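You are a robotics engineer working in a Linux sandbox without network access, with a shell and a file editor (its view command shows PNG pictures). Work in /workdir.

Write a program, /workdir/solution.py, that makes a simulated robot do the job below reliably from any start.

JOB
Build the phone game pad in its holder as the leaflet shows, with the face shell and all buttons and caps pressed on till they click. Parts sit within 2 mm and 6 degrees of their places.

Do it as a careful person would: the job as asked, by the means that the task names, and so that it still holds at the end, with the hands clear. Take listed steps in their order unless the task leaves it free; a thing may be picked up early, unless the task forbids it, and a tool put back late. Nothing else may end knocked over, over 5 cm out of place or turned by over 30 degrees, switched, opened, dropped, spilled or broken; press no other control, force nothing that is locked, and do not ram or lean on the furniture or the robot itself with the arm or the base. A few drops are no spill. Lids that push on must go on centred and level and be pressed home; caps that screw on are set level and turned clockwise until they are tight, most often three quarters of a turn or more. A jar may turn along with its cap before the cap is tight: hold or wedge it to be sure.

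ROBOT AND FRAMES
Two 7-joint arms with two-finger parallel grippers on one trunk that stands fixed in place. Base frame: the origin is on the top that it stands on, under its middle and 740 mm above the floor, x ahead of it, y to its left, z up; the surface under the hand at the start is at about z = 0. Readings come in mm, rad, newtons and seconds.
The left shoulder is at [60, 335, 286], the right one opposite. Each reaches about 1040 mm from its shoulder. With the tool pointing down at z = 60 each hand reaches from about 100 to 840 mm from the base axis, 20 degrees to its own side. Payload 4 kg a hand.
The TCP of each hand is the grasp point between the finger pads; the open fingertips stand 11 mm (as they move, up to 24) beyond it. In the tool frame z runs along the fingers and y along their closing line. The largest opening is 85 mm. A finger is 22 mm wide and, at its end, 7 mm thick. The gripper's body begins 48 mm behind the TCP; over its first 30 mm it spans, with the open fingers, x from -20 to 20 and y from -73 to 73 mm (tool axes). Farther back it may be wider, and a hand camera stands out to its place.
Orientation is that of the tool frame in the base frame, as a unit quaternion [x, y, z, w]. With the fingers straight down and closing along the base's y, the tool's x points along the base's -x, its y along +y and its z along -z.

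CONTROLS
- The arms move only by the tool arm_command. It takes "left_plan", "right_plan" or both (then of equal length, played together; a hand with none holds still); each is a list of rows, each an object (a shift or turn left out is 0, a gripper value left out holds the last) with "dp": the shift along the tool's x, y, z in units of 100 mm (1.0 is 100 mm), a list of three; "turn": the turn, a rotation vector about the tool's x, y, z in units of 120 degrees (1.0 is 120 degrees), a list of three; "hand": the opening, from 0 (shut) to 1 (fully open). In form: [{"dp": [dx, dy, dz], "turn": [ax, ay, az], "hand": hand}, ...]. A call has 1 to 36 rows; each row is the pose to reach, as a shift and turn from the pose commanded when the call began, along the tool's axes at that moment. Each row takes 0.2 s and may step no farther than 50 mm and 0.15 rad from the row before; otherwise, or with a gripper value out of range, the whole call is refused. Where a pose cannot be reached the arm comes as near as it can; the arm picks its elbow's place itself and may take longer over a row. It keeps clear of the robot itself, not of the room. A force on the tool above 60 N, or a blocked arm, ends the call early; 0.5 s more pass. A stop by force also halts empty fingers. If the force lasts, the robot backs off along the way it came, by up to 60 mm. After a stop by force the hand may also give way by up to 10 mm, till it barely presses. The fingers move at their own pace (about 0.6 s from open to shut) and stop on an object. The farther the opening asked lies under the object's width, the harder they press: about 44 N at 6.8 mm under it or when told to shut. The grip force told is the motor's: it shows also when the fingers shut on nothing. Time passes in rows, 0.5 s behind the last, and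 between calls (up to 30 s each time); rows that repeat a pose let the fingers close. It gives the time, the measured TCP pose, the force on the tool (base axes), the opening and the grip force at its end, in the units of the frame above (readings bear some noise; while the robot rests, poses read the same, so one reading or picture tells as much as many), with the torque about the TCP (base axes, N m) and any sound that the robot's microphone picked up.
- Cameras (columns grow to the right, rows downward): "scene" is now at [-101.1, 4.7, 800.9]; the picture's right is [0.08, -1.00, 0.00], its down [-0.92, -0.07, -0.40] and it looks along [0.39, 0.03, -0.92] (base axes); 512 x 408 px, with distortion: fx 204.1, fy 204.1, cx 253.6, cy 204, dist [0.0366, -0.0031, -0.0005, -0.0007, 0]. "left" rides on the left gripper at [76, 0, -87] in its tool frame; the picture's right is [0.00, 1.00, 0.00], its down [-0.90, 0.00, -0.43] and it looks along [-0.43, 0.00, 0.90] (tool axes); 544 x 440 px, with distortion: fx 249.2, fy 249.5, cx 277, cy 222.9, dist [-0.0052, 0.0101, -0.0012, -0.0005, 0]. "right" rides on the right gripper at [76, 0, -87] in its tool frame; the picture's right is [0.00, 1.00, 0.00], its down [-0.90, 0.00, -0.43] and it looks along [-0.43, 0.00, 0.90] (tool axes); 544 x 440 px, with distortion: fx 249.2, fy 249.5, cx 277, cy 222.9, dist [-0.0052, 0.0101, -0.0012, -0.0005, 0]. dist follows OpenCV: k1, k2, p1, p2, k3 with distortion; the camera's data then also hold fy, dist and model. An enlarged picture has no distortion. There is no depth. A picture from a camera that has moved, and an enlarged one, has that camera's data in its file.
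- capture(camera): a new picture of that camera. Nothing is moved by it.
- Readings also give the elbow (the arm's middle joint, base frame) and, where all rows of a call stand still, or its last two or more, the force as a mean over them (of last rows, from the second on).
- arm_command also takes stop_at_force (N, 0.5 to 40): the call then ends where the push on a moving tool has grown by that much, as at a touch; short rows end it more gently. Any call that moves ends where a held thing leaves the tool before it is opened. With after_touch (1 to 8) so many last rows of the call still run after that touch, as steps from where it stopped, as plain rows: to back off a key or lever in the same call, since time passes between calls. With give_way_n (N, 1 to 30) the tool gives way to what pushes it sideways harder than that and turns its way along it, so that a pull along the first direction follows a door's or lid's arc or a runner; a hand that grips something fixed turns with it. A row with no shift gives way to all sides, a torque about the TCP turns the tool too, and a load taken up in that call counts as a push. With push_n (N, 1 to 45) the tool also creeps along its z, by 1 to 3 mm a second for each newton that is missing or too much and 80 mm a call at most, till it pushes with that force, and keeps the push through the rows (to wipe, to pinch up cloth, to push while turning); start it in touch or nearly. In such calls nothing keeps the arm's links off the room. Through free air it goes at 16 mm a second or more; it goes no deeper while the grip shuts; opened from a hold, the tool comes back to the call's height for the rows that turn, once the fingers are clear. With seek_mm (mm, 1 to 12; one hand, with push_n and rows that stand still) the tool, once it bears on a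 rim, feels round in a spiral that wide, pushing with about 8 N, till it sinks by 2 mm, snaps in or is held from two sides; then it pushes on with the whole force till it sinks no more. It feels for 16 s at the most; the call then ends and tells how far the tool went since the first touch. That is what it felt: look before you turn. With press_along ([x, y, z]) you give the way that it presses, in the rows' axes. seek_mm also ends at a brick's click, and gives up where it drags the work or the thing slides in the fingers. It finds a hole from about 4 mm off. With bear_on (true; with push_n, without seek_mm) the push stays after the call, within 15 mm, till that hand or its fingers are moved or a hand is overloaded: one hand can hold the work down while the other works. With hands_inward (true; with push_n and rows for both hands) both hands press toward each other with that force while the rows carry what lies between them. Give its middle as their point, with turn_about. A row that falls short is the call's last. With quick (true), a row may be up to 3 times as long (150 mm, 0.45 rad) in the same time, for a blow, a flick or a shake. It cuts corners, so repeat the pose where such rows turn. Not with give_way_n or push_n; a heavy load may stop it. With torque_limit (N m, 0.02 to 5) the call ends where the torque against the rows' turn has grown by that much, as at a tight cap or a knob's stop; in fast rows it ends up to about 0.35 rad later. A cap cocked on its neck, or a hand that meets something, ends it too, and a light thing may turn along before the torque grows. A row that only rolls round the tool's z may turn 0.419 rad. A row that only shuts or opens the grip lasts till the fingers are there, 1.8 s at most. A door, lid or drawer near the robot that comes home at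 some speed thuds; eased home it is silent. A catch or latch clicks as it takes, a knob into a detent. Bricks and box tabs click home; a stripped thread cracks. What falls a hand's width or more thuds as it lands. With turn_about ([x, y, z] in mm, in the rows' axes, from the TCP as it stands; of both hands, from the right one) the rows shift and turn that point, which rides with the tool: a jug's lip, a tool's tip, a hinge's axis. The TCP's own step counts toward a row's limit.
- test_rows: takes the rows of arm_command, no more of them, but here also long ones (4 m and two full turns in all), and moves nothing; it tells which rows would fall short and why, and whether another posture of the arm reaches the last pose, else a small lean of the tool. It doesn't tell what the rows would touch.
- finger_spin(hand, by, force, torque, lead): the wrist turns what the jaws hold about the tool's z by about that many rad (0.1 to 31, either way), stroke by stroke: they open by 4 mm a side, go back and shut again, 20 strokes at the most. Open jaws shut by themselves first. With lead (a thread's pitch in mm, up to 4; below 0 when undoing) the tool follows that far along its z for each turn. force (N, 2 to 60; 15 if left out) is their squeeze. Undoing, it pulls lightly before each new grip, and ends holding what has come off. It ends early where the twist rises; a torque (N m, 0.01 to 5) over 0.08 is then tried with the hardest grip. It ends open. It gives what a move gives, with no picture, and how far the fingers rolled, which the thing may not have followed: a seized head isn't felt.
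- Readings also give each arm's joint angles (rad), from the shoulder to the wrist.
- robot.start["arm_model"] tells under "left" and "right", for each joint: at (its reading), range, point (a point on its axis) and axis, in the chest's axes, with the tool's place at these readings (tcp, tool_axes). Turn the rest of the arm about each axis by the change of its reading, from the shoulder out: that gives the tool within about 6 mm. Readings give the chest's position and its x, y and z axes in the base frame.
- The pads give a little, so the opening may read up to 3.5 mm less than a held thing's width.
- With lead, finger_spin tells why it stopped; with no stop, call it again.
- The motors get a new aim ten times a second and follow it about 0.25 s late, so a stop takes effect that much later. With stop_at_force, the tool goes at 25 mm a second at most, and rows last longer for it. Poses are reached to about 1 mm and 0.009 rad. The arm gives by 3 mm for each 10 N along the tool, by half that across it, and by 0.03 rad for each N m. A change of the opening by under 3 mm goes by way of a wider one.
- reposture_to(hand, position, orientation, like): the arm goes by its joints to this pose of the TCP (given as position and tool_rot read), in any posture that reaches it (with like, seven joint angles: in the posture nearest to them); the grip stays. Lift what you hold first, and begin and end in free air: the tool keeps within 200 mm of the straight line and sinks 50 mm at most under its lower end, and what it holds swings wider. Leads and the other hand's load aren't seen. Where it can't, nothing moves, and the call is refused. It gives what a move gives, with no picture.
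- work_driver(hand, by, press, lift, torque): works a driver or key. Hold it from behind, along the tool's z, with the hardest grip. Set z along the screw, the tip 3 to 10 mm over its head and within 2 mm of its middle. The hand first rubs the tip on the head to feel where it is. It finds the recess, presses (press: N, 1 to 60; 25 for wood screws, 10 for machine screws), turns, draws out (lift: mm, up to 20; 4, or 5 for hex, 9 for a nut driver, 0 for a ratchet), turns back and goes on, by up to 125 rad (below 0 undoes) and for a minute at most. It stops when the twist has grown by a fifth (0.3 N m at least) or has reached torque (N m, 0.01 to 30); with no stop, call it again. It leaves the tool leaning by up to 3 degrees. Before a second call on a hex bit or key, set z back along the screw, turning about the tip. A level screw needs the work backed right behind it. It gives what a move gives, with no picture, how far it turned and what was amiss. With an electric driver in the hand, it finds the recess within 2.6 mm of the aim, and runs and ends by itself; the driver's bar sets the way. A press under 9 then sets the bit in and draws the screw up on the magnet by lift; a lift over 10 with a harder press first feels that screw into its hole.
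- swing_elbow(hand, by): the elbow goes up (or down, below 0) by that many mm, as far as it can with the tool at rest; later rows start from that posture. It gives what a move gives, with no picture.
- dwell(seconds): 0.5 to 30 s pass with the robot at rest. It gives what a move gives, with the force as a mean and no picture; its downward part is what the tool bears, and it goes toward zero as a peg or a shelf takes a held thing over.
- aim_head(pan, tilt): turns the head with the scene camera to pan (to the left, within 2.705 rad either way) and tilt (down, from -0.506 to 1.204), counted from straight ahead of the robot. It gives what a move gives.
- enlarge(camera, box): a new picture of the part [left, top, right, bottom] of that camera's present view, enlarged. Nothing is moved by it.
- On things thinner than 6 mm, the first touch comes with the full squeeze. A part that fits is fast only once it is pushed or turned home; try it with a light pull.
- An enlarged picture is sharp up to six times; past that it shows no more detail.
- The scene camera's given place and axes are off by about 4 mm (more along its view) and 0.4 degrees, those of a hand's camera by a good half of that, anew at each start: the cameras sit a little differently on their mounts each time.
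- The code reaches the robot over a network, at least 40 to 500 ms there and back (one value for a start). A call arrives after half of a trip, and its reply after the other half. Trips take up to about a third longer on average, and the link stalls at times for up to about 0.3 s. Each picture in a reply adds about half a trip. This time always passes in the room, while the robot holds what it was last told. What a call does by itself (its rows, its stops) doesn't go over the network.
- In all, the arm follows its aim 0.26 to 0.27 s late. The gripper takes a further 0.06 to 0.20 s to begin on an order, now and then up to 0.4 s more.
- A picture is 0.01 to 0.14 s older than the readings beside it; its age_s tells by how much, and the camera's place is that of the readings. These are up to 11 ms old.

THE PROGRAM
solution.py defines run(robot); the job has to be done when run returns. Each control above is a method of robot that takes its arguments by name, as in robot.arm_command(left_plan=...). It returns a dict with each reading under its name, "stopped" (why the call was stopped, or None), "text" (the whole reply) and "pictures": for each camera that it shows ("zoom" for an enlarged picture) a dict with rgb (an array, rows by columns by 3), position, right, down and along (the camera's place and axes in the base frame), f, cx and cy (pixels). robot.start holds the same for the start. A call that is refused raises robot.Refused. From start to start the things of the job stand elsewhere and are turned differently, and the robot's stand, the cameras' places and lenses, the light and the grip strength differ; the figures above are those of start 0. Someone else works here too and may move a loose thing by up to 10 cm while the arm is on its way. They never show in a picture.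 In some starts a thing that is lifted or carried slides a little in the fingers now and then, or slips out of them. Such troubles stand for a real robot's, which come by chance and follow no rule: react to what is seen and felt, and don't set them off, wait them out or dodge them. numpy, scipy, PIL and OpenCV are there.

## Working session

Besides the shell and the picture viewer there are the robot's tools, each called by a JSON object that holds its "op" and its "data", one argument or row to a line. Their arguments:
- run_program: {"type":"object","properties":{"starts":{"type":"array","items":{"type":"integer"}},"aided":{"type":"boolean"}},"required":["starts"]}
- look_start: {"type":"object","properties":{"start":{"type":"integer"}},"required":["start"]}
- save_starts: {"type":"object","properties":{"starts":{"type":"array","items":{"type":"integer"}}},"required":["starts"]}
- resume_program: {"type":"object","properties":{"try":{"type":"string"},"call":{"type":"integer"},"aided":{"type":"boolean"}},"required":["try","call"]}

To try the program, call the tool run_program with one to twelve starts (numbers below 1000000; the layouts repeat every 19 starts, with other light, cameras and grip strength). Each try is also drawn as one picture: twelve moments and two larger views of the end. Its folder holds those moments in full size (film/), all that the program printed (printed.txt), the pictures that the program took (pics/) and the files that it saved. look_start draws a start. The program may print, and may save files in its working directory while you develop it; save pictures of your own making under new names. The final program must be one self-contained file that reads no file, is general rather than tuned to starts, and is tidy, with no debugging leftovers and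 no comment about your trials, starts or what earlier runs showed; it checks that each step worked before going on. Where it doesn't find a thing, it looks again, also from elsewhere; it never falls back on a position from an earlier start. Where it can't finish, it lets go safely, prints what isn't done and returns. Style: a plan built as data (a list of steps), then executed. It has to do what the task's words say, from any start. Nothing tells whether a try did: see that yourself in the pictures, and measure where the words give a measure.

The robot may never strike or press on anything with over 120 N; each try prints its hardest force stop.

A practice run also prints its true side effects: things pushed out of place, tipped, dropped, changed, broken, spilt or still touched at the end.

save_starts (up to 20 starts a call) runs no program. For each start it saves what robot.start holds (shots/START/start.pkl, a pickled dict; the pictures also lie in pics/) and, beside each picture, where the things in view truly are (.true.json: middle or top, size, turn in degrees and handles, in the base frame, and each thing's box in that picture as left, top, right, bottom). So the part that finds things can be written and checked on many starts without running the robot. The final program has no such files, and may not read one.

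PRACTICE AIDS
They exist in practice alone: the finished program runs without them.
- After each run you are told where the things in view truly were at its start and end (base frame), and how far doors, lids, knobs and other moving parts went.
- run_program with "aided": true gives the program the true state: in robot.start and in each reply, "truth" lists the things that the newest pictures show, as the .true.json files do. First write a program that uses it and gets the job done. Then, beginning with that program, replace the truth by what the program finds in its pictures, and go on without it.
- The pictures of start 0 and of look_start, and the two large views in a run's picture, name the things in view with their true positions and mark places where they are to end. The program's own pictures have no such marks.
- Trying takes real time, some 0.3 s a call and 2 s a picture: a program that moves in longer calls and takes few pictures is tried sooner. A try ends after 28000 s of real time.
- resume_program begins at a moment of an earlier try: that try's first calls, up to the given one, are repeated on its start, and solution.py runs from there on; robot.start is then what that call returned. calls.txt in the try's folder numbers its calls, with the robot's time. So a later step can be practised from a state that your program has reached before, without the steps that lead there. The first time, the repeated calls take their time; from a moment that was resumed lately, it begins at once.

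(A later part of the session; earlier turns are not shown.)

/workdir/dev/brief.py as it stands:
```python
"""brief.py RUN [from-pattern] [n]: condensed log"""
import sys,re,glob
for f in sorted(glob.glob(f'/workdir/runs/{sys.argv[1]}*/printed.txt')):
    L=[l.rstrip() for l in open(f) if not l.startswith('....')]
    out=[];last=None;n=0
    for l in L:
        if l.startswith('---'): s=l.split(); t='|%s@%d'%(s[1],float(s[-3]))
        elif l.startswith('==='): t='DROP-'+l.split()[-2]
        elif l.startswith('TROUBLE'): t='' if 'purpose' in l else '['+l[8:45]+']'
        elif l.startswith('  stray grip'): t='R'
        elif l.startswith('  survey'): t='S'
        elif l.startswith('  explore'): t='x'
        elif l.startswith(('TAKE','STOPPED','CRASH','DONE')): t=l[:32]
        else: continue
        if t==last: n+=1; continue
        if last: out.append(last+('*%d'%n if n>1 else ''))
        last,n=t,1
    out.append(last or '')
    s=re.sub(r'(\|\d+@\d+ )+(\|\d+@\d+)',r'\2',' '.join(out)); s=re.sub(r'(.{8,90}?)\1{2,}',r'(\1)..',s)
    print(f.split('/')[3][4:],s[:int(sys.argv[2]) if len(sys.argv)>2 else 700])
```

```bash
cd /workdir && python3 dev/brief.py 019 900; sed -n 106,136p runs/019_start27/printed.txt | cut -c1-200
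```

```text
start27 |3@217 [the part slipped out of the fingers] DROP-mid |4@421 [the part slipped out of the fingers]( [no hand can get at the fallen circuit] S)..TOPPED no hand can get at the f DONE 1444.5 ['circuit board', 'c
start36 |0@94 DROP-lift* |3@298 [the rumble motor does not go in] |4@387 DROP-mid( [no hand can get at the fallen circuit] S)..TOPPED no hand can get at the f DONE 1377.9 ['circuit board', 'c
start40 x |0@104 DROP-seat R |3@353 [the part slipped out of the fingers]*2 R |4@691 DROP-seat R [the fingers did not get the circuit b] S R [the part slipped out of the fingers]( [no hand can get at the fallen circuit] S)..TOPPED no hand can get at the f DONE 1630.2 ['circuit board', 'c
start43 x*6 |1@209 [the part slipped out of the fingers] R*2 |3@642 DROP-mid R |7@998 DROP-lift |11@1254 DROP-seat S |12@1435( x*12 S x*12 [no shoulder bar is to be found] S).. x*2 STOPPED the job takes too long DONE 3006.7 ['shoulder bar', 'pu
start44 |0@93 DROP-lift [something is in the way of the finger] S |1@290 [the part slipped out of the fingers] R [the battery has slid in the fingers] [the part slipped out of the fingers] R |4@743 DROP-seat R [the fingers did not get the circuit b] S R [the part slipped out of the fingers] R [the fingers did not get the circuit b] S R( [the fingers did not get the circuit b] S).. [the part slipped out of the fingers] [no hand can get at the circuit board(] S [the fingers did not get the circuit b)..] S [no hand can get at the circuit board] S [no hand can get at the circuit board] S STOPPED the circuit board does n DONE 1724.6 ['circuit board', 'c
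start45 x |1@156 DROP-mid( [something is in the way of the finger] S).. |5@628 DROP-seat R*3 [the fingers did not get the contact r] S R [the part slipped out of the fingers] R*6 [the part slipped out of the fingers] R*2 |9@1978 DROP-mid R TAKE BACK False R |13@2547 DROP-mid |14@2677 [the teal button is out of view] [the part slipped out of the fingers] R*2 |15@2985 STOPPED the job takes too long DONE 3005.6 ['pink button', 'yel
start50 |2@198 [the part slipped out of the fingers] S |3@547( x*12 S x*12 [no rumble motor is to be found] S).. x*6 STOPPED the job takes too long DONE 3003.7 ['rumble motor', 'ci
start51 |1@150 [the right arm falls short]*5 S |2@279 [the part slipped out of the fingers] R |3@538 DROP-seat R |6@875 [the part slipped out of the fingers] S R*4 |7@1413 DROP-lift |11@1662 DROP-lift*( R [reposture_to was refused: it found no] S).. R STOPPED the job takes too long DONE 3008.4 ['shoulder bar', 'sh
start53 |1@143 DROP-lift* |4@338 [the part slipped out of the fingers] S |5@402 DROP-mid |9@647 DROP-lift |13@979 DROP-seat S R |17@1351 DROP-mid R [the left arm finds no way there] S x*12 S x*12 [no direction cross is to be found] S x*12 S x*12 [no direction cross is to be found] S x*12 S R |19@2758 DONE 2808.0 []
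start58 x*2 |2@227 DROP-lift* |4@481( [the fingers did not get the circuit b] S).. |6@744 DROP-lift R [the left arm finds no way there]*24 STOPPED the left arm finds no wa DONE 1277.7 ['contact rubber', '
start66 x |2@182 DROP-seat R [the part slipped out of the fingers(] S [no hand can get at the fallen rumble )..] STOPPED no hand can get at the f DONE 1434.4 ['rumble motor', 'ru
start73 x*12 |1@307 DROP-lift* R [the left arm finds no way there]*24 STOPPED the left arm finds no wa DONE 842.1 ['battery', 'rumble m
--- 4 circuit board 421.6 call 221
  grip left [404.81 324.96  94.8 ] 104.21 opening 65 hold [ 0.    0.   18.8  -0.   -0.   -3.14]
  recognise circuit board [np.float32(0.49), np.float32(0.36)]
  recognise circuit board [np.float32(0.89), np.float32(0.51)]
  inspect 41 circuit board [405.02 325.34  11.  ] -75.01 moved 0.44 share 0.89
  at grip False [-0.98  0.03 -0.8  -0.09  0.07 -0.12] [ 0.8 -1.  -0.6]
  shut 54.80 13.0 [-0.75  0.3  -0.9  -0.09  0.07 -0.12]
  >> stopped stopped (left hand): the held thing left the tool; the commanded pose is now the measured one
TROUBLE the part slipped out of the fingers
  SLIP at [405.5 316.   94.3] 441.10
  gather [0.29] 0.29
  attitude [0.67 0.83 0.66]
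  attitude [0.6  0.84 0.65]
  candidate 42 3 circuit board 125 [372.45 315.64   7.88] tilt 16.50 rating 0.84
  candidate 42 3 circuit board 125 [372.45 315.63   7.88] tilt 16.51 rating 0.83
     truth [372.0, 315.0, 11.0] tilt 16
  gather [0.17] 0.17
  attitude [0.6  0.79 0.58]
  attitude [0.6  0.78 0.57]
  candidate 45 3 circuit board 82.37 [372.41 315.59   8.6 ] tilt 16.64 rating 0.79
  candidate 45 3 circuit board 82.37 [372.41 315.59   8.6 ] tilt 16.64 rating 0.78
     truth [372.0, 315.0, 11.0] tilt 16
TROUBLE no hand can get at the fallen circuit board
  gather [0.17] 0.17
  attitude [0.6  0.77 0.57]
  attitude [0.6  0.77 0.57]
  candidate 48 3 circuit board 82.37 [372.31 315.85   8.38] tilt 16.64 rating 0.77
  candidate 48 3 circuit board 82.37 [372.31 315.85   8.38] tilt 16.63 rating 0.77
     truth [372.0, 315.0, 11.0] tilt 16
  survey: missing []
TROUBLE no hand can get at the fallen circuit board
```

```bash
cd /workdir && for s in 36 40; do grep -n "candidate.*board\|truth" runs/019_start$s/printed.txt | tail -2 | cut -c1-150; done; grep -n "circuit board" -A0 runs/019_start44/printed.txt | grep "^[0-9]*:---"; awk '/^--- 4/{p=1} p' runs/019_start44/printed.txt | grep -v "gather\|attitude\|recognise" | head -64 | cut -c1-150
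```

```text
312:  candidate 107 3 circuit board 82.37 [364.82  95.25  13.63] tilt 1.77 rating 0.79
313:     truth [365.0, 95.0, 16.0] tilt 2
372:  candidate 134 3 circuit board 82.37 [380.62 138.65   7.47] tilt 13.47 rating 0.81
373:     truth [381.0, 139.0, 10.0] tilt 13
152:--- 4 circuit board 743.9 call 344
--- 4 circuit board 743.9 call 344
  grip left [425.31 128.79  94.8 ] -52.11 opening 65 hold [ 0.   0.  18.8  0.   0.   0. ]
  inspect 56 circuit board [426.12 129.13  11.  ] -52.62 moved 0.88 share 0.89
  at grip False [-0.33  0.65  0.4   0.1  -0.05  0.2 ] [-0.9  0.  -0.1]
  shut 55.30 17.4 [-0.41  0.59  0.2   0.1  -0.05  0.2 ]
=== DROP 4 circuit board seat 764.3
TROUBLE dropped on purpose
  SLIP at [296.3 -56.   82.8] 765.40
  candidate 57 3 circuit board 125 [294.53 -55.64  29.11] tilt 6.92 rating 0.77
  candidate 57 3 circuit board 125 [294.53 -55.64  29.1 ] tilt 6.89 rating 0.77
     truth [295.0, -55.0, 32.0] tilt 7
  candidate 60 3 circuit board 82.37 [294.62 -55.28  29.21] tilt 7.11 rating 0.74
  candidate 60 3 circuit board 82.37 [294.62 -55.28  29.2 ] tilt 7.09 rating 0.74
     truth [295.0, -55.0, 32.0] tilt 7
  stray grip right [294.62 -55.28  44.73] width 55 65 lean 0.00
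  at grip False [-0.18 -0.28 -0.27  0.08 -0.08  0.13] [ 0.1  0.3 -0.3]
  shut 49.20 4.3 [-1.18 -0.78 -2.57  0.48 -0.16  0.05]
TROUBLE the fingers did not get the circuit board
  candidate 63 3 circuit board 82.37 [299.56 -54.32  28.66] tilt 5.68 rating 0.75
  candidate 63 3 circuit board 82.37 [299.56 -54.31  28.67] tilt 5.68 rating 0.75
     truth [300.0, -54.0, 31.0] tilt 6
  survey: missing []
  stray grip right [299.86  -9.32  45.22] width 55 65 lean 0.00
  at grip False [ 0.28  0.36 -0.38 -0.   -0.32  0.03] [ 0.1  0.4 -0.5]
  shut 53.10 14.1 [ 0.08  0.26 -0.98  0.08 -0.24  0.03]
  >> stopped stopped in row 3 (right hand): the held thing left the tool; the commanded pose is now the measured one
TROUBLE the part slipped out of the fingers
  SLIP at [300.3 -10.4 110.4] 925.00
  candidate 66 3 circuit board 125 [299.73 -55.    28.24] tilt 6.81 rating 0.69
  candidate 66 3 circuit board 125 [299.76 -55.    28.2 ] tilt 6.81 rating 0.68
     truth [300.0, -54.0, 31.0] tilt 6
  candidate 69 3 circuit board 82.37 [299.69 -54.96  28.74] tilt 6.44 rating 0.75
  candidate 69 3 circuit board 82.37 [299.69 -54.96  28.75] tilt 6.43 rating 0.74
     truth [300.0, -54.0, 31.0] tilt 6
  stray grip left [299.69 -54.96  44.19] width 55 65 lean 0.00
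  at grip False [-0.42  0.61  0.19 -0.16  0.01  0.25] [ 0.2 -0.6 -0.7]
  shut 48.90 2.5 [ 1.03 -0.18 -2.91  0.25  0.23 -0.23]
TROUBLE the fingers did not get the circuit board
  candidate 72 3 circuit board 82.37 [304.18 -56.74  28.17] tilt 6.48 rating 0.74
  candidate 72 3 circuit board 82.37 [304.18 -56.73  28.17] tilt 6.48 rating 0.74
     truth [305.0, -56.0, 31.0] tilt 6
  survey: missing []
  stray grip right [303.24 -71.71  43.64] width 55 65 lean 0.00
  at grip False [ 0.31  0.22  0.54 -0.4   0.25 -0.04] [ 0.1 -0.7  0.5]
  shut 54.80 17.1 [ 0.51  0.21  0.34 -0.08 -0.08 -0.04]
  set down [175.5 147.5   0. ] tilt 0.00 lean 0.44 fall 4.47
  on mat [-0.37 -0.59  0.42] [-0.4  0.  -0.2]
  candidate 75 3 circuit board 82.37 [174.97 145.79   0.94] tilt 0.26 rating 0.87
  candidate 75 3 circuit board 82.37 [174.97 145.79   0.94] tilt 0.26 rating 0.86
     truth [175.0, 146.0, 3.0] tilt 0
  placed 78 [0.11 0.13 3.34] 0.84
  placed 79 [ 0.83 -0.52  1.8 ] 0.76
  placed 80 [ 0.87 -0.11  0.75] 0.76
  grip right [174.97 145.79  85.2 ] 76.65 opening 65 hold [ 0.   0.  18.8  0.   0.   0. ]
  inspect 81 circuit board [174.58 145.66   0.  ] 76.42 moved 0.41 share 0.93
  at grip False [ 0.12 -0.11  0.1   0.27  0.21 -0.09] [-0.3  0.6  0.5]
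  shut 48.10 0.5 [ 1.57 -0.05 -2.3   0.2   0.3  -0.09]
TROUBLE the fingers did not get the circuit board
  survey: missing []
  grip right [167.62 130.22  94.8 ] 75.79 opening 65 hold [-14.    0.   18.8   0.    0.    0. ]
  refused [-0.85 -0.04  0.19  1.83  0.01  1.36 -0.  ] [ 1.34  0.63  0.    1.72 -0.    0.79 -0.02]
  inspect 82 circuit board [174.61 146.02   0.  ] 76.45 moved 4.20 share 0.95
  at grip False [-0.24 -0.08 -0.4   0.02  0.16 -0.06] [-0.5  0.1  0.2]
  shut 47.70 0.1 [ 1.   -0.07 -2.7  -0.05  0.25 -0.06]
```

```bash
cd /workdir && awk '/^--- 4/{p=1} p' runs/019_start58/printed.txt | grep -v "gather\|attitude\|recognise" | head -34 | cut -c1-150; cat dev/show.py
```

```text
--- 4 circuit board 481.9 call 234
  grip left [382.05 261.94  94.8 ] -82.89 opening 65 hold [ 0.   0.  18.8  0.   0.   0. ]
  inspect 35 circuit board [382.89 262.25  11.  ] -83.53 moved 0.89 share 0.71
  at grip False [ 0.05 -0.91  0.2  -0.25  0.07  0.14] [ 0.  -0.5  0. ]
  shut 49.50 3.8 [ 0.08 -2.01 -3.3  -0.25  0.07  0.14]
TROUBLE the fingers did not get the circuit board
  survey: missing []
  grip left [380.09 261.94  94.8 ] 97.11 opening 65 hold [ 0.    0.   18.8  -0.   -0.   -3.14]
  inspect 36 circuit board [381.22 262.14  11.  ] -83.45 moved 1.15 share 0.82
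  at grip False [ 0.48 -0.17 -0.4  -0.31 -0.18 -0.1 ] [-1.   0.6 -0.8]
  shut 48.70 1.5 [ 0.29  1.52 -1.8  -0.63 -0.2  -0.1 ]
TROUBLE the fingers did not get the circuit board
  survey: missing []
  grip left [391.9  262.48  94.8 ] 97.11 opening 65 hold [ 0.    0.   18.8  -0.   -0.   -3.14]
  inspect 37 circuit board [392.   263.54  11.  ] -82.96 moved 1.06 share 0.84
  at grip False [-0.27 -0.54 -0.   -0.01  0.16 -0.09] [-0.2  0.  -0.2]
  shut 48.40 0.0 [-0.56  0.13 -3.5  -0.09  0.08 -0.09]
TROUBLE the fingers did not get the circuit board
  survey: missing []
  grip right [391.9  262.48  94.8 ] 97.11 opening 65 hold [ 0.    0.   18.8  -0.   -0.   -3.14]
  inspect 38 circuit board [391.62 263.3   11.  ] -83.26 moved 0.86 share 0.93
  at grip False [-0.28 -0.96  1.2  -0.09  0.08 -0.07] [0.1 0.2 0.2]
  shut 48.40 0.3 [ 0.74 -1.14 -0.1  -0.09  0.08 -0.07]
TROUBLE the fingers did not get the circuit board
  survey: missing ['direction cross']
  grip left [400.32 264.45  94.8 ] -82.89 opening 65 hold [ 0.   0.  18.8  0.   0.   0. ]
  inspect 39 circuit board [400.06 265.25  11.  ] -82.84 moved 0.84 share 0.76
  at grip False [0.86 0.77 0.3  0.23 0.26 0.19] [ 0.2  0.4 -0.3]
  shut 54.70 24.2 [ 0.97  0.68  0.1  -0.41  0.06  0.19]
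  in hand 40 [0.07 0.4  0.26] share 0.74 width 54.70
  over seat [  0.26   0.25 -10.31  -0.32  -0.    -0.06]
  in seat True [ 0.27 -1.05 -0.81 -0.    0.16  0.1 ] [0.  1.3 0.7] deep 0.11
  centred [-0.54  0.05 -1.11  0.08 -0.08 -0.22] [-0.5 -0.9 -0.1]
  placed 41 [-0.53 -0.56  0.2 ] 0.59
import pickle,sys,cv2,numpy as np
def sheet(ims,out,cols,scale=1,gamma=1):
    ims=[cv2.resize(i,None,fx=scale,fy=scale,interpolation=cv2.INTER_AREA) for i in ims]
    w=max(i.shape[1] for i in ims);h=max(i.shape[0] for i in ims)
    m=np.zeros((h*((len(ims)+cols-1)//cols),w*cols,3),np.uint8)
    for k,i in enumerate(ims): m[(k//cols)*h:(k//cols)*h+i.shape[0],(k%cols)*w:(k%cols)*w+i.shape[1]]=i
    cv2.imwrite(out,(255*(m/255.)**gamma).astype(np.uint8)[...,::-1])
def grid(im,w,h,res,step=5,gamma=.7):
    im=(255*(im/255.)**gamma).astype(np.uint8); o=im.copy()
    for a in np.arange(-(w//2//step)*step,w/2,step):
        x=int(round((a+w/2)/res-.5)); cv2.line(o,(x,0),(x,im.shape[0]),(255,255,0) if a%10==0 else (0,255,255),1)
        if a%10==0: cv2.putText(im,'%d'%a,(x+2,12),0,.4,(255,255,255),1)
    for a in np.arange(-(h//2//step)*step,h/2,step):
        y=int(round((h/2-a)/res-.5)); cv2.line(o,(0,y),(im.shape[1],y),(255,255,0) if a%10==0 else (0,255,255),1)
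        if a%10==0: cv2.putText(im,'%d'%a,(2,y-2),0,.4,(255,255,255),1)
    return cv2.addWeighted(im,.8,o,.2,0)
```

```bash
cd /workdir && F='gather\|attitude\|recognise\|refused'; awk '/^--- 2/{p=1} p' runs/019_start66/printed.txt | grep -v "$F" | head -30 | cut -c1-140; echo; awk '/^--- 2/{p=1} p' runs/019_start50/printed.txt | grep -v "$F" | head -44 | cut -c1-140
```

```text
--- 2 rumble motor 182.6 call 100
  grip right [270.62  59.66  93.3 ] 83.08 opening 22 hold [ 0.    0.   28.3   0.    0.    1.57]
  inspect 20 rumble motor [270.72  58.55   0.  ] -3.53 moved 1.11 share 0.93
  at grip False [-0.34  0.2   0.4  -0.   -0.16 -0.21] [ 1.  -0.7 -0.2]
  shut 11.90 13.2 [-0.14  0.29  0.    0.    0.   -0.21]
=== DROP 2 rumble motor seat 205.6
TROUBLE dropped on purpose
  SLIP at [ 289.3 -114.8   82.6] 206.60
  candidate 21 3 rumble motor 125 [ 290.57 -114.94   23.26] tilt 88.33 rating 0.79
  candidate 21 3 rumble motor 125 [ 260.88 -217.86   13.08] tilt 79.97 rating 0.40
     truth [290.0, -114.0, 24.0] tilt 90
  candidate 24 3 rumble motor 27.08 [ 290.49 -114.61   23.59] tilt 88.38 rating 0.75
     truth [290.0, -114.0, 24.0] tilt 90
  stray grip right [ 290.39 -106.17   50.05] width 24 34 lean 5.73
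  at grip False [ 0.59  0.52  0.19  0.19 -0.11 -0.12] [0.4 0.3 0. ]
  >> stopped stopped in row 1 (right hand): the held thing left the tool; the commanded pose is now the measured one
TROUBLE the part slipped out of the fingers
  candidate 27 3 rumble motor 27.08 [ 287.22 -102.28   14.99] tilt 172.46 rating 0.60
     truth [287.0, -114.0, 24.0] tilt 90
  survey: missing []
TROUBLE no hand can get at the fallen rumble motor
  candidate 30 3 rumble motor 27.08 [ 288.68 -102.01   16.13] tilt 169.43 rating 0.61
     truth [287.0, -114.0, 24.0] tilt 90
  survey: missing []
TROUBLE no hand can get at the fallen rumble motor
  candidate 33 3 rumble motor 27.08 [ 289.29 -101.24   18.29] tilt 177.94 rating 0.62
     truth [287.0, -114.0, 24.0] tilt 90
  survey: missing []
TROUBLE no hand can get at the fallen rumble motor
  candidate 36 3 rumble motor 27.08 [ 287.24 -102.24   16.34] tilt 172.26 rating 0.63

--- 2 rumble motor 198.5 call 97
  grip left [375.36 485.59  93.3 ] 96.92 opening 22 hold [ 0.    0.   28.3   0.    0.    1.57]
  inspect 18 rumble motor [375.44 486.16   0.  ] -174.49 moved 0.58 share 0.73
  grip left [375.44 486.16  93.3 ] 95.51 opening 22 hold [ 0.    0.   28.3   0.    0.   -1.57]
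  inspect 19 rumble motor [375.03 486.59   0.  ] 8.07 moved 0.59 share 0.93
  grip left [375.03 486.59  93.3 ] 98.07 opening 22 hold [ 0.    0.   28.3   0.    0.    1.57]
  inspect 20 rumble motor [375.06 486.57   0.  ] 8.16 moved 0.03 share 0.93
  at grip False [ 1.18 -0.29  0.3   0.16  0.01 -0.28] [ 0.5 -0.7 -0.2]
  shut 12.20 24.4 [ 1.1  -0.41  0.3   0.16  0.01 -0.28]
  >> stopped stopped (left hand): the held thing left the tool; the commanded pose is now the measured one
TROUBLE the part slipped out of the fingers
  SLIP at [304.4  98.1  82.2] 234.80
  candidate 21 3 rumble motor 125 [323.03 117.38  19.18] tilt 167.20 rating 0.52
  candidate 21 3 rumble motor 125 [264.77 -20.14   4.69] tilt 83.41 rating 0.40
     truth [323.0, 116.0, 23.0] tilt 89
  candidate 24 3 rumble motor 27.08 [318.11 120.75  13.87] tilt 171.29 rating 0.53
     truth [323.0, 116.0, 23.0] tilt 89
  candidate 27 3 rumble motor 110 [323.09 117.29  19.66] tilt 169.20 rating 0.52
     truth [323.0, 116.0, 23.0] tilt 89
  candidate 30 3 rumble motor 27.08 [317.29 121.42  11.23] tilt 171.11 rating 0.50
  candidate 30 3 rumble motor 27.08 [306.85 109.52  57.34] tilt 128.88 rating 0.37
     truth [323.0, 116.0, 23.0] tilt 89
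  survey: missing ['rumble motor']
  placed 42 [-0.02 -0.11  0.66] 0.78
  grip left [281.27 498.14  93.3 ] 62.31 opening 22 hold [ 0.    0.   28.3   0.    0.   -1.57]
  inspect 43 rumble motor [280.66 498.51   0.  ] 149.71 moved 0.72 share 0.79
  at grip False [-0.09 -0.13  0.3   0.21 -0.14 -0.03] [0.6 0.3 0. ]
  shut 11.90 39.1 [ 0.05 -0.09  0.1   0.25  0.01 -0.03]
  in hand 44 [-0.29  0.24  0.18] share 0.95 width 11.90
  over seat [ 0.28 -0.19 -8.2   0.23 -0.    0.06]
  in seat True [ 0.38 -0.39  0.5   0.34  0.11  0.06] [-0.5  0.1  1.2] deep 0.10
  placed 45 [ 0.09 -0.12  0.1 ] 0.95
--- 3 rumble motor 547.1 call 213
  explore [131.5 503.5   5. ] ['rumble motor']
  explore [ 121.5 -466.5    5. ] ['rumble motor']
  explore [ 85.5 395.5   5. ] ['rumble motor']
  explore [83.5  1.5  5. ] ['rumble motor']
  explore [277.5 613.5   5. ] ['rumble motor']
  explore [  79.5 -390.5    5. ] ['rumble motor']
  explore [ 27.5 275.5   5. ] ['rumble motor']
  explore [  29.5 -272.5    5. ] ['rumble motor']
  explore [669.5 293.5   5. ] ['rumble motor']
  explore [119.5 355.5   5. ] ['rumble motor']
  explore [ 675.5 -188.5    5. ] ['rumble motor']
```

```bash
cd /workdir && python3 dev/rec.py 019_start66 24 25 26 27 28 29 && cp tmp/rec.png tmp/a.png && python3 dev/rec.py 019_start50 24 25 26 && cp tmp/rec.png tmp/b.png
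```

```text
(no output)
```

View /workdir/tmp/a.png

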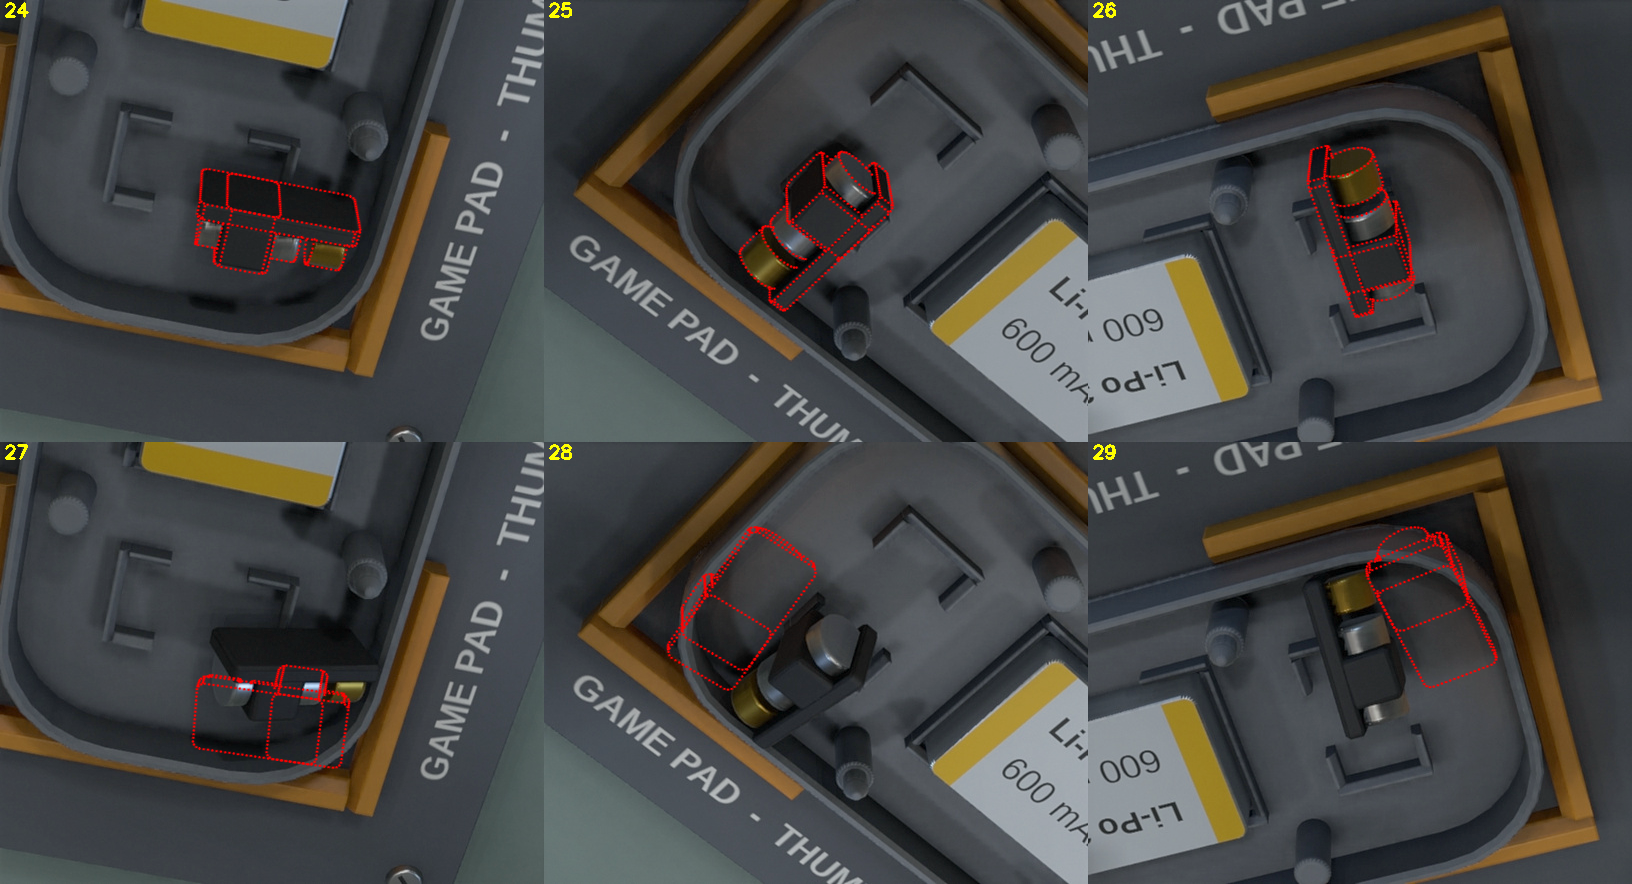

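View /workdir/tmp/b.png

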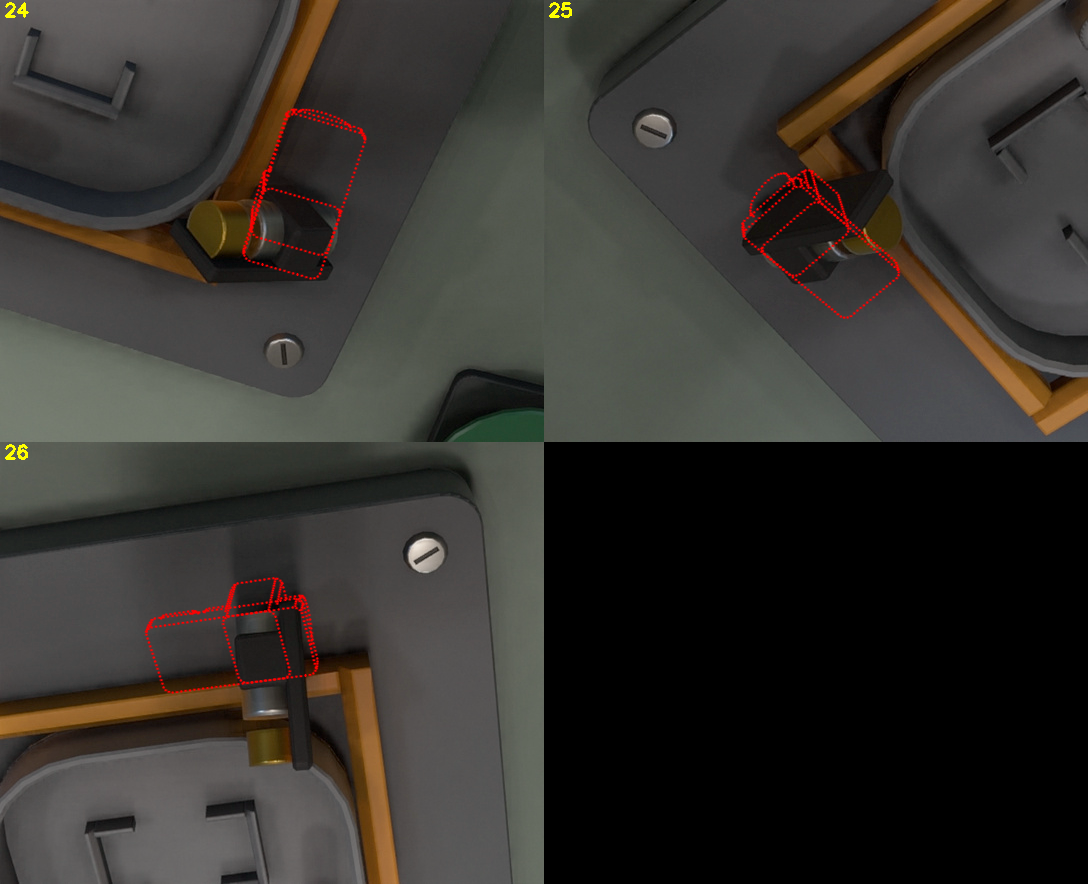

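```bash
cd /workdir && F='gather\|attitude\|recognise\|refused'; echo 43; awk '/DROP 11/{p=1} p' runs/019_start43/printed.txt | grep -v "$F" | head -18 | cut -c1-140; echo 53; awk '/DROP 17/{p=1} p' runs/019_start53/printed.txt | grep -v "$F\|explore" | head -24 | cut -c1-140; echo 58;  awk '/DROP 6/{p=1} p' runs/019_start58/printed.txt | grep -v "$F\|explore" | head -14 | cut -c1-140; echo 73;  awk '/DROP 1/{p=1} p' runs/019_start73/printed.txt | grep -v "$F\|explore" | head -14 | cut -c1-140; echo 51; awk '/^--- 1 /{p=1} p' runs/019_start51/printed.txt | grep -v "$F\|explore" | head -12 | cut -c1-240;  awk '/DROP 11/{p=1} p' runs/019_start51/printed.txt | grep -v "gather\|attitude\|explore" | head -22 | cut -c1-240
```

```text
43
=== DROP 11 shoulder bar seat 1278.7
TROUBLE dropped on purpose
  SLIP at [317.7  66.1 102.5] 1279.90
  survey: missing ['shoulder bar']
  grip right [  79.22 -444.01   74.85] -114.55 opening 16.20 hold [-9.75 -0.   26.55  1.13  0.   -2.93]
  inspect 90 shoulder bar [ 101.45 -394.22    0.  ] 67.71 moved 1.37 share 0.98
  at grip False [-0.51  0.53 -0.02  0.07  0.09  0.13] [ 0.4  0.7 -0.2]
  shut 6.10 30.2 [-0.48  0.58 -0.18  0.13  0.1   0.28]
  set down [ 287.5 -156.5    0. ] tilt 0.00 lean 42.00 fall 0.00
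  on mat [ 0.35 -0.66 -0.2 ] [ 0.6 -0.4  0.6]
  grip right [ 287.72 -157.14   95.8 ] 97.53 opening 16.20 hold [ 0.    0.   30.8  -0.   -0.   -3.14]
  inspect 91 shoulder bar [ 287.81 -156.64    0.  ] 98.69 moved 0.50 share 0.95
  at grip False [-0.39 -0.47  0.3  -0.16 -0.01  0.18] [ 0.1  0.9 -0.7]
  shut 6.40 30.7 [-0.39 -0.47  0.2  -0.16 -0.01  0.18]
  in hand 92 [0.45 0.08 0.15] share 0.99 width 6.40
  over seat [-2.43 -0.46 -8.7   0.16 -0.32  0.15]
  in seat False [-1.63 -0.67 -0.8  -0.08 -0.24  0.23] [ 2.4 -0.2  3.3] deep 0.20
  >> {'heard': 'snap'}
53
=== DROP 17 direction cross mid 1372.2
TROUBLE dropped on purpose
  SLIP at [355.2  -0.9 102.1] 1373.30
  candidate 104 3 direction cross 125 [436.91  28.9    7.81] tilt 177.57 rating 0.87
     truth [437.0, 29.0, 7.0] tilt 180
  candidate 107 3 direction cross 27.00 [437.2   29.11   7.7 ] tilt 177.65 rating 0.78
     truth [437.0, 29.0, 7.0] tilt 180
  stray grip left [436.51  29.09  24.2 ] width 22.50 32.50 lean 0.00
  at grip False [ 0.62 -0.08  0.8   0.23  0.    0.17] [-0.4 -1.5  0.6]
  shut 21.60 20.9 [ 0.63 -0.48  0.2  -0.11 -0.    0.17]
  set down [445.63 -37.96  15.4 ] tilt 111.19 lean 71.00 fall 0.00
  on mat [-0.1   0.19  3.63] [ 0.2 -1.   1. ]
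  grip right [447.39 -44.29  98.6 ] -3.88 opening 35 hold [ 0.    0.   33.6   0.    0.    1.57]
TROUBLE the left arm finds no way there
  survey: missing ['direction cross']
  candidate 122 3 direction cross 125 [340.17 -34.24  22.99] tilt 55.11 rating 0.38
     truth [443.0, -37.0, 8.0] tilt 58
  survey: missing ['direction cross']
TROUBLE no direction cross is to be found
  survey: missing ['direction cross']
  survey: missing ['direction cross']
TROUBLE no direction cross is to be found
  survey: missing ['direction cross']
  survey: missing ['direction cross']
58
=== DROP 6 contact rubber lift 766.7
TROUBLE dropped on purpose
  SLIP at [452.8 442.  101.1] 768.00
  candidate 46 3 contact rubber 125 [408.12 471.09   2.35] tilt 0.93 rating 1.06
     truth [408.0, 472.0, 3.0] tilt 180
  candidate 49 3 contact rubber 30.50 [408.31 471.18   2.27] tilt 179.84 rating 0.91
     truth [408.0, 472.0, 3.0] tilt 180
  stray grip left [417.15 471.18  25.72] width 33 43 lean 34.38
  at grip False [0.42 0.68 0.71 0.25 0.19 0.04] [0.3 0.2 0.5]
  shut 31.70 20.7 [ 0.35  0.68 -0.46  0.11  0.19 -0.04]
  set down [398.83   5.82  15.92] tilt 74.78 lean 71.00 fall 0.00
TROUBLE the left arm finds no way there
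  set down [398.83   5.82  15.92] tilt 74.78 lean 71.00 fall 0.00
TROUBLE the left arm finds no way there
73
=== DROP 1 battery lift* 342.7
TROUBLE dropped on purpose
  SLIP at [295.4 664.1  92.3] 344.10
  candidate 28 3 battery 125 [305.23 665.7    3.78] tilt 0.40 rating 0.99
     truth [306.0, 665.0, 4.0] tilt 0
  candidate 31 3 battery 38.26 [305.64 665.61   5.59] tilt 178.76 rating 0.86
     truth [306.0, 665.0, 4.0] tilt 0
  stray grip left [325.64 651.77  26.09] width 27.70 37.70 lean 34.38
  at grip False [ 0.86 -0.5  -0.84  0.18 -0.03  0.23] [-0.2  0.2  0.3]
  shut 28.20 22.5 [ 0.72 -0.38 -0.75  0.18 -0.03  0.23]
  set down [398.38  23.03  20.07] tilt 75.58 lean 71.00 fall 0.00
TROUBLE the left arm finds no way there
  set down [398.38  23.03  20.07] tilt 75.58 lean 71.00 fall 0.00
TROUBLE the left arm finds no way there
51
--- 1 battery 150.5 call 73
  grip right [161.41 331.29  89.95] 3.75 opening 37.70 hold [-2.51  0.   27.17  0.    0.26  0.  ]
  inspect 15 battery [146.02 330.2    0.  ] 2.48 moved 1.11 share 0.85
  >> {'right hand out of reach, approached as far as the arm can': "row 3 (row 3: the arm would meet the robot's body; short by 5.0 mm and 0.0 rad)"}
TROUBLE the right arm falls short
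  >> {'right hand out of reach, approached as far as the arm can': "row 3 (row 3: the arm would meet the robot's body; short by 6.0 mm and 0.0 rad)"}
TROUBLE the right arm falls short
  >> {'right hand out of reach, approached as far as the arm can': "row 1 (row 1: the arm would meet the robot's body; short by 6.0 mm and 0.0 rad)"}
TROUBLE the right arm falls short
  >> {'right hand out of reach, approached as far as the arm can': "row 1 (row 1: the arm would meet the robot's body; short by 6.0 mm and 0.0 rad)"}
TROUBLE the right arm falls short
  >> {'right hand out of reach, approached as far as the arm can': "row 5 (row 5: the arm would meet the robot's body; short by 8.0 mm and 0.0 rad)"}
=== DROP 11 shoulder bar lift* 1689.1
TROUBLE dropped on purpose
  SLIP at [ 138.8 -244.1   94.9] 1690.50
  candidate 101 3 shoulder bar 125 [ 133.71 -241.18    3.27] tilt 84.81 rating 1.04
     truth [134.0, -241.0, 3.0] tilt 90
  candidate 104 3 shoulder bar 25.04 [ 133.98 -241.47    3.46] tilt 90.75 rating 0.95
     truth [134.0, -241.0, 3.0] tilt 90
  stray grip left [ 122.56 -233.74   26.25] width 22 32 lean 34.38
  refused [-0.54 -0.04 -0.02  1.83  0.    1.36  0.  ] [ 1.82  0.74 -0.    1.81  1.05  0.66  1.04]
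  refused [ 0.62  0.35 -0.04  1.81  0.54  1.01  0.51] [ 1.82  0.74 -0.    1.81  1.05  0.66  1.04]
  refused [ 1.2   0.55 -0.04  1.81  0.81  0.84  0.76] [ 1.82  0.74 -0.    1.81  1.05  0.66  1.04]
  refused [ 1.49  0.65 -0.05  1.8   0.95  0.77  0.89] [ 1.82  0.74 -0.    1.81  1.05  0.66  1.04]
  refused [ 1.64  0.7  -0.05  1.8   1.02  0.72  0.94] [ 1.82  0.74 -0.    1.81  1.05  0.66  1.04]
TROUBLE reposture_to was refused: it found no way there; nothing moved
  candidate 107 3 shoulder bar 25.04 [ 133.81 -241.45    3.54] tilt 90.35 rating 0.94
     truth [134.0, -241.0, 3.0] tilt 90
  survey: missing []
  stray grip left [ 122.35 -233.75   26.25] width 22 27 lean 34.38
  refused [-0.38 -0.04  0.14  1.83  0.01  1.36 -0.  ] [ 1.82  0.74 -0.    1.81  1.05  0.66  1.04]
  refused [0.7  0.35 0.04 1.81 0.54 1.02 0.5 ] [ 1.82  0.74 -0.    1.81  1.05  0.66  1.04]
  refused [1.27 0.55 0.03 1.81 0.8  0.84 0.77] [ 1.82  0.74 -0.    1.81  1.05  0.66  1.04]
  refused [ 1.52  0.65 -0.01  1.8   0.93  0.76  0.9 ] [ 1.82  0.74 -0.    1.81  1.05  0.66  1.04]
```

```bash
cd /workdir && F='gather\|attitude\|refused'; echo 45; awk '/DROP 1 /{p=1} p' runs/019_start45/printed.txt | grep -v "$F" | head -26 | cut -c1-140; echo 44; awk '/DROP 0/{p=1} p' runs/019_start44/printed.txt | grep -v "$F\|explore" | head -24 | cut -c1-140; echo 27;  grep "inspect\|recognise" runs/019_start27/printed.txt | head -24 | cut -c1-120; echo 36;  grep "inspect\|recognise" runs/019_start36/printed.txt | head -8 | cut -c1-120
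```

```text
45
=== DROP 1 battery mid 187.9
TROUBLE dropped on purpose
  SLIP at [376.3  37.8  85.3] 189.10
  candidate 17 3 battery 125 [384.72  37.64   4.43] tilt 0.30 rating 1.04
     truth [385.0, 38.0, 4.0] tilt 0
  candidate 20 3 battery 38.26 [384.7   37.72   4.56] tilt 0.31 rating 0.90
     truth [385.0, 38.0, 4.0] tilt 0
  grip left [384.7   37.72  91.43] 80.01 opening 32.70 hold [ 0.    0.   26.43 -0.   -0.   -3.14]
  recognise battery [np.float32(0.99), np.float32(0.96)]
  inspect 23 battery [385.01  37.28   0.  ] -100.04 moved 0.54 share 0.99
  at grip True [ 0.12 -1.15 -3.07  0.09  0.07 -0.22] [-0.3  0.6  0.6]
TROUBLE something is in the way of the fingers
  survey: missing []
  grip left [384.91  38.35  91.43] -101.25 opening 32.70 hold [ 0.    0.   26.43  0.    0.    0.  ]
  recognise battery [np.float32(0.88), np.float32(0.85)]
  inspect 24 battery [384.42  38.61   0.  ] -99.66 moved 0.56 share 0.88
  at grip True [-1.25 -0.88 -2.87  0.01  0.16  0.32] [0.6 0.2 1.8]
TROUBLE something is in the way of the fingers
  survey: missing []
  grip right [384.91  38.35  91.43] 78.75 opening 32.70 hold [ 0.    0.   26.43 -0.   -0.   -3.14]
  recognise battery [np.float32(0.99), np.float32(0.96)]
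  inspect 25 battery [384.83  37.53   0.  ] -100.29 moved 0.83 share 0.99
  at grip True [ 0.35 -0.71 -2.97 -0.01 -0.16 -0.06] [-0.8  0.   0.2]
TROUBLE something is in the way of the fingers
  survey: missing []
  grip right [384.91  38.35  91.43] -101.25 opening 32.70 hold [ 0.    0.   26.43  0.    0.    0.  ]
44
=== DROP 0 lower shell lift 122.0
TROUBLE dropped on purpose
  SLIP at [237.9 133.7  86.3] 123.30
  candidate 13 3 lower shell 125 [240.81 133.91   5.95] tilt 0.02 rating 0.95
  candidate 13 3 lower shell 125 [240.81 133.91   5.95] tilt 0.03 rating 0.94
  candidate 13 3 lower shell 125 [284.62 -30.29  27.4 ] tilt 12.10 rating 0.56
     truth [241.0, 134.0, 9.0] tilt 0
  candidate 16 3 lower shell 84.76 [241.04 134.14   5.53] tilt 0.43 rating 0.93
  candidate 16 3 lower shell 84.76 [241.04 134.15   5.5 ] tilt 0.48 rating 0.92
     truth [241.0, 134.0, 9.0] tilt 0
  grip left [241.04 134.14  86.19] -17.83 opening 70 hold [ 0.    0.   21.19  0.    0.    0.  ]
  recognise lower shell [np.float32(0.43), np.float32(-0.11)]
  inspect 19 lower shell [241.   134.02   0.  ] -17.77 moved 0.12 share 0.84
  at grip True [-1.45  0.38 -7.71  0.1  -0.13 -0.16] [ 0.8 -0.7  0.6]
TROUBLE something is in the way of the fingers
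  survey: missing []
  candidate 20 3 lower shell 84.76 [221.6  205.11   5.67] tilt 0.07 rating 0.94
  candidate 20 3 lower shell 84.76 [221.61 205.11   5.66] tilt 0.08 rating 0.94
     truth [222.0, 205.0, 9.0] tilt 0
  grip right [221.6  205.11  86.19] 153.28 opening 70 hold [ 0.    0.   21.19 -0.   -0.   -3.14]
  recognise lower shell [np.float32(0.48), np.float32(-0.52)]
  inspect 23 lower shell [221.85 204.77   0.  ] -27.01 moved 0.42 share 0.70
  at grip False [-0.04 -0.17  0.79  0.22 -0.05 -0.07] [ 0.1  1.  -0.6]
  shut 59.90 16.9 [-0.3  -0.04  0.39  0.14  0.08  0.07]
27
  recognise lower shell [np.float32(0.49), np.float32(-0.2)]
  inspect 12 lower shell [126.45 132.47   0.  ] 65.12 moved 2.26 share 0.78
  recognise battery [np.float32(0.83), np.float32(0.82)]
  inspect 15 battery [258.3 305.4   0. ] -96.48 moved 0.48 share 0.83
  recognise rumble motor [np.float32(0.71), np.float32(0.77)]
  inspect 18 rumble motor [355.63 161.89   0.  ] -112.70 moved 0.27 share 0.80
  recognise rumble motor [np.float32(0.77), np.float32(0.89)]
  inspect 19 rumble motor [355.86 161.69   0.  ] 67.51 moved 0.31 share 0.92
  recognise rumble motor [np.float32(0.7), np.float32(0.78)]
  inspect 20 rumble motor [355.83 161.73   0.  ] -112.37 moved 0.04 share 0.81
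  recognise rumble motor [np.float32(0.8), np.float32(0.66)]
  inspect 21 rumble motor [355.84 161.83   0.  ] -111.64 moved 0.10 share 0.80
  recognise rumble motor [np.float32(0.86), np.float32(0.69)]
  inspect 24 rumble motor [329.83 488.02   0.  ] -41.47 moved 0.86 share 0.86
  recognise rumble motor [np.float32(0.92), np.float32(0.76)]
  inspect 31 rumble motor [393.42 438.64   0.  ] -56.78 moved 0.55 share 0.92
  recognise rumble motor [np.float32(0.91), np.float32(0.62)]
  inspect 38 rumble motor [319.45 270.73   0.  ] -51.97 moved 0.18 share 0.91
  recognise circuit board [np.float32(0.49), np.float32(0.36)]
  recognise circuit board [np.float32(0.89), np.float32(0.51)]
  inspect 41 circuit board [405.02 325.34  11.  ] -75.01 moved 0.44 share 0.89
36
  recognise lower shell [np.float32(0.56), np.float32(-0.06)]
  inspect 12 lower shell [264.81 205.63   0.  ] 117.94 moved 1.73 share 0.83
  recognise lower shell [np.float32(0.32), np.float32(-0.33)]
  inspect 19 lower shell [264.7  206.47   0.  ] 119.15 moved 0.12 share 0.77
  recognise battery [np.float32(0.94), np.float32(0.96)]
  inspect 22 battery [290.38 474.6    0.  ] 58.31 moved 0.83 share 0.99
  recognise battery [np.float32(0.99), np.float32(0.96)]
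  inspect 23 battery [290.28 474.61   0.  ] 58.33 moved 0.10 share 0.99
```

```bash
cd /workdir && grep -n "in hand\|inspect\|placed" runs/019_start43/printed.txt | awk '$0 ~ / (8[0-9]|7[5-9]) /' | cut -c1-100 | tail -4; python3 dev/rec.py 019_start43 84 85 86 -r && cp tmp/rec.png tmp/a.png && python3 dev/rec.py 019_start58 49 50 51 45 43 -r && cp tmp/rec.png tmp/b.png; python3 dev/rec.py 019_start45 20 21 22 23 -r && cp tmp/rec.png tmp/c.png
```

```text
228:  inspect 80 home button [ 430.01 -188.61    0.  ] -86.20 moved 1.72 share 0.99
231:  in hand 81 [-0.02  0.12  0.55] share 0.97 width 7.90
236:  placed 82 [-0.02  0.06 -0.54] 0.83
240:  inspect 83 shoulder bar [203.73 -77.32   0.  ] 2.52 moved 1.05 share 0.99
```

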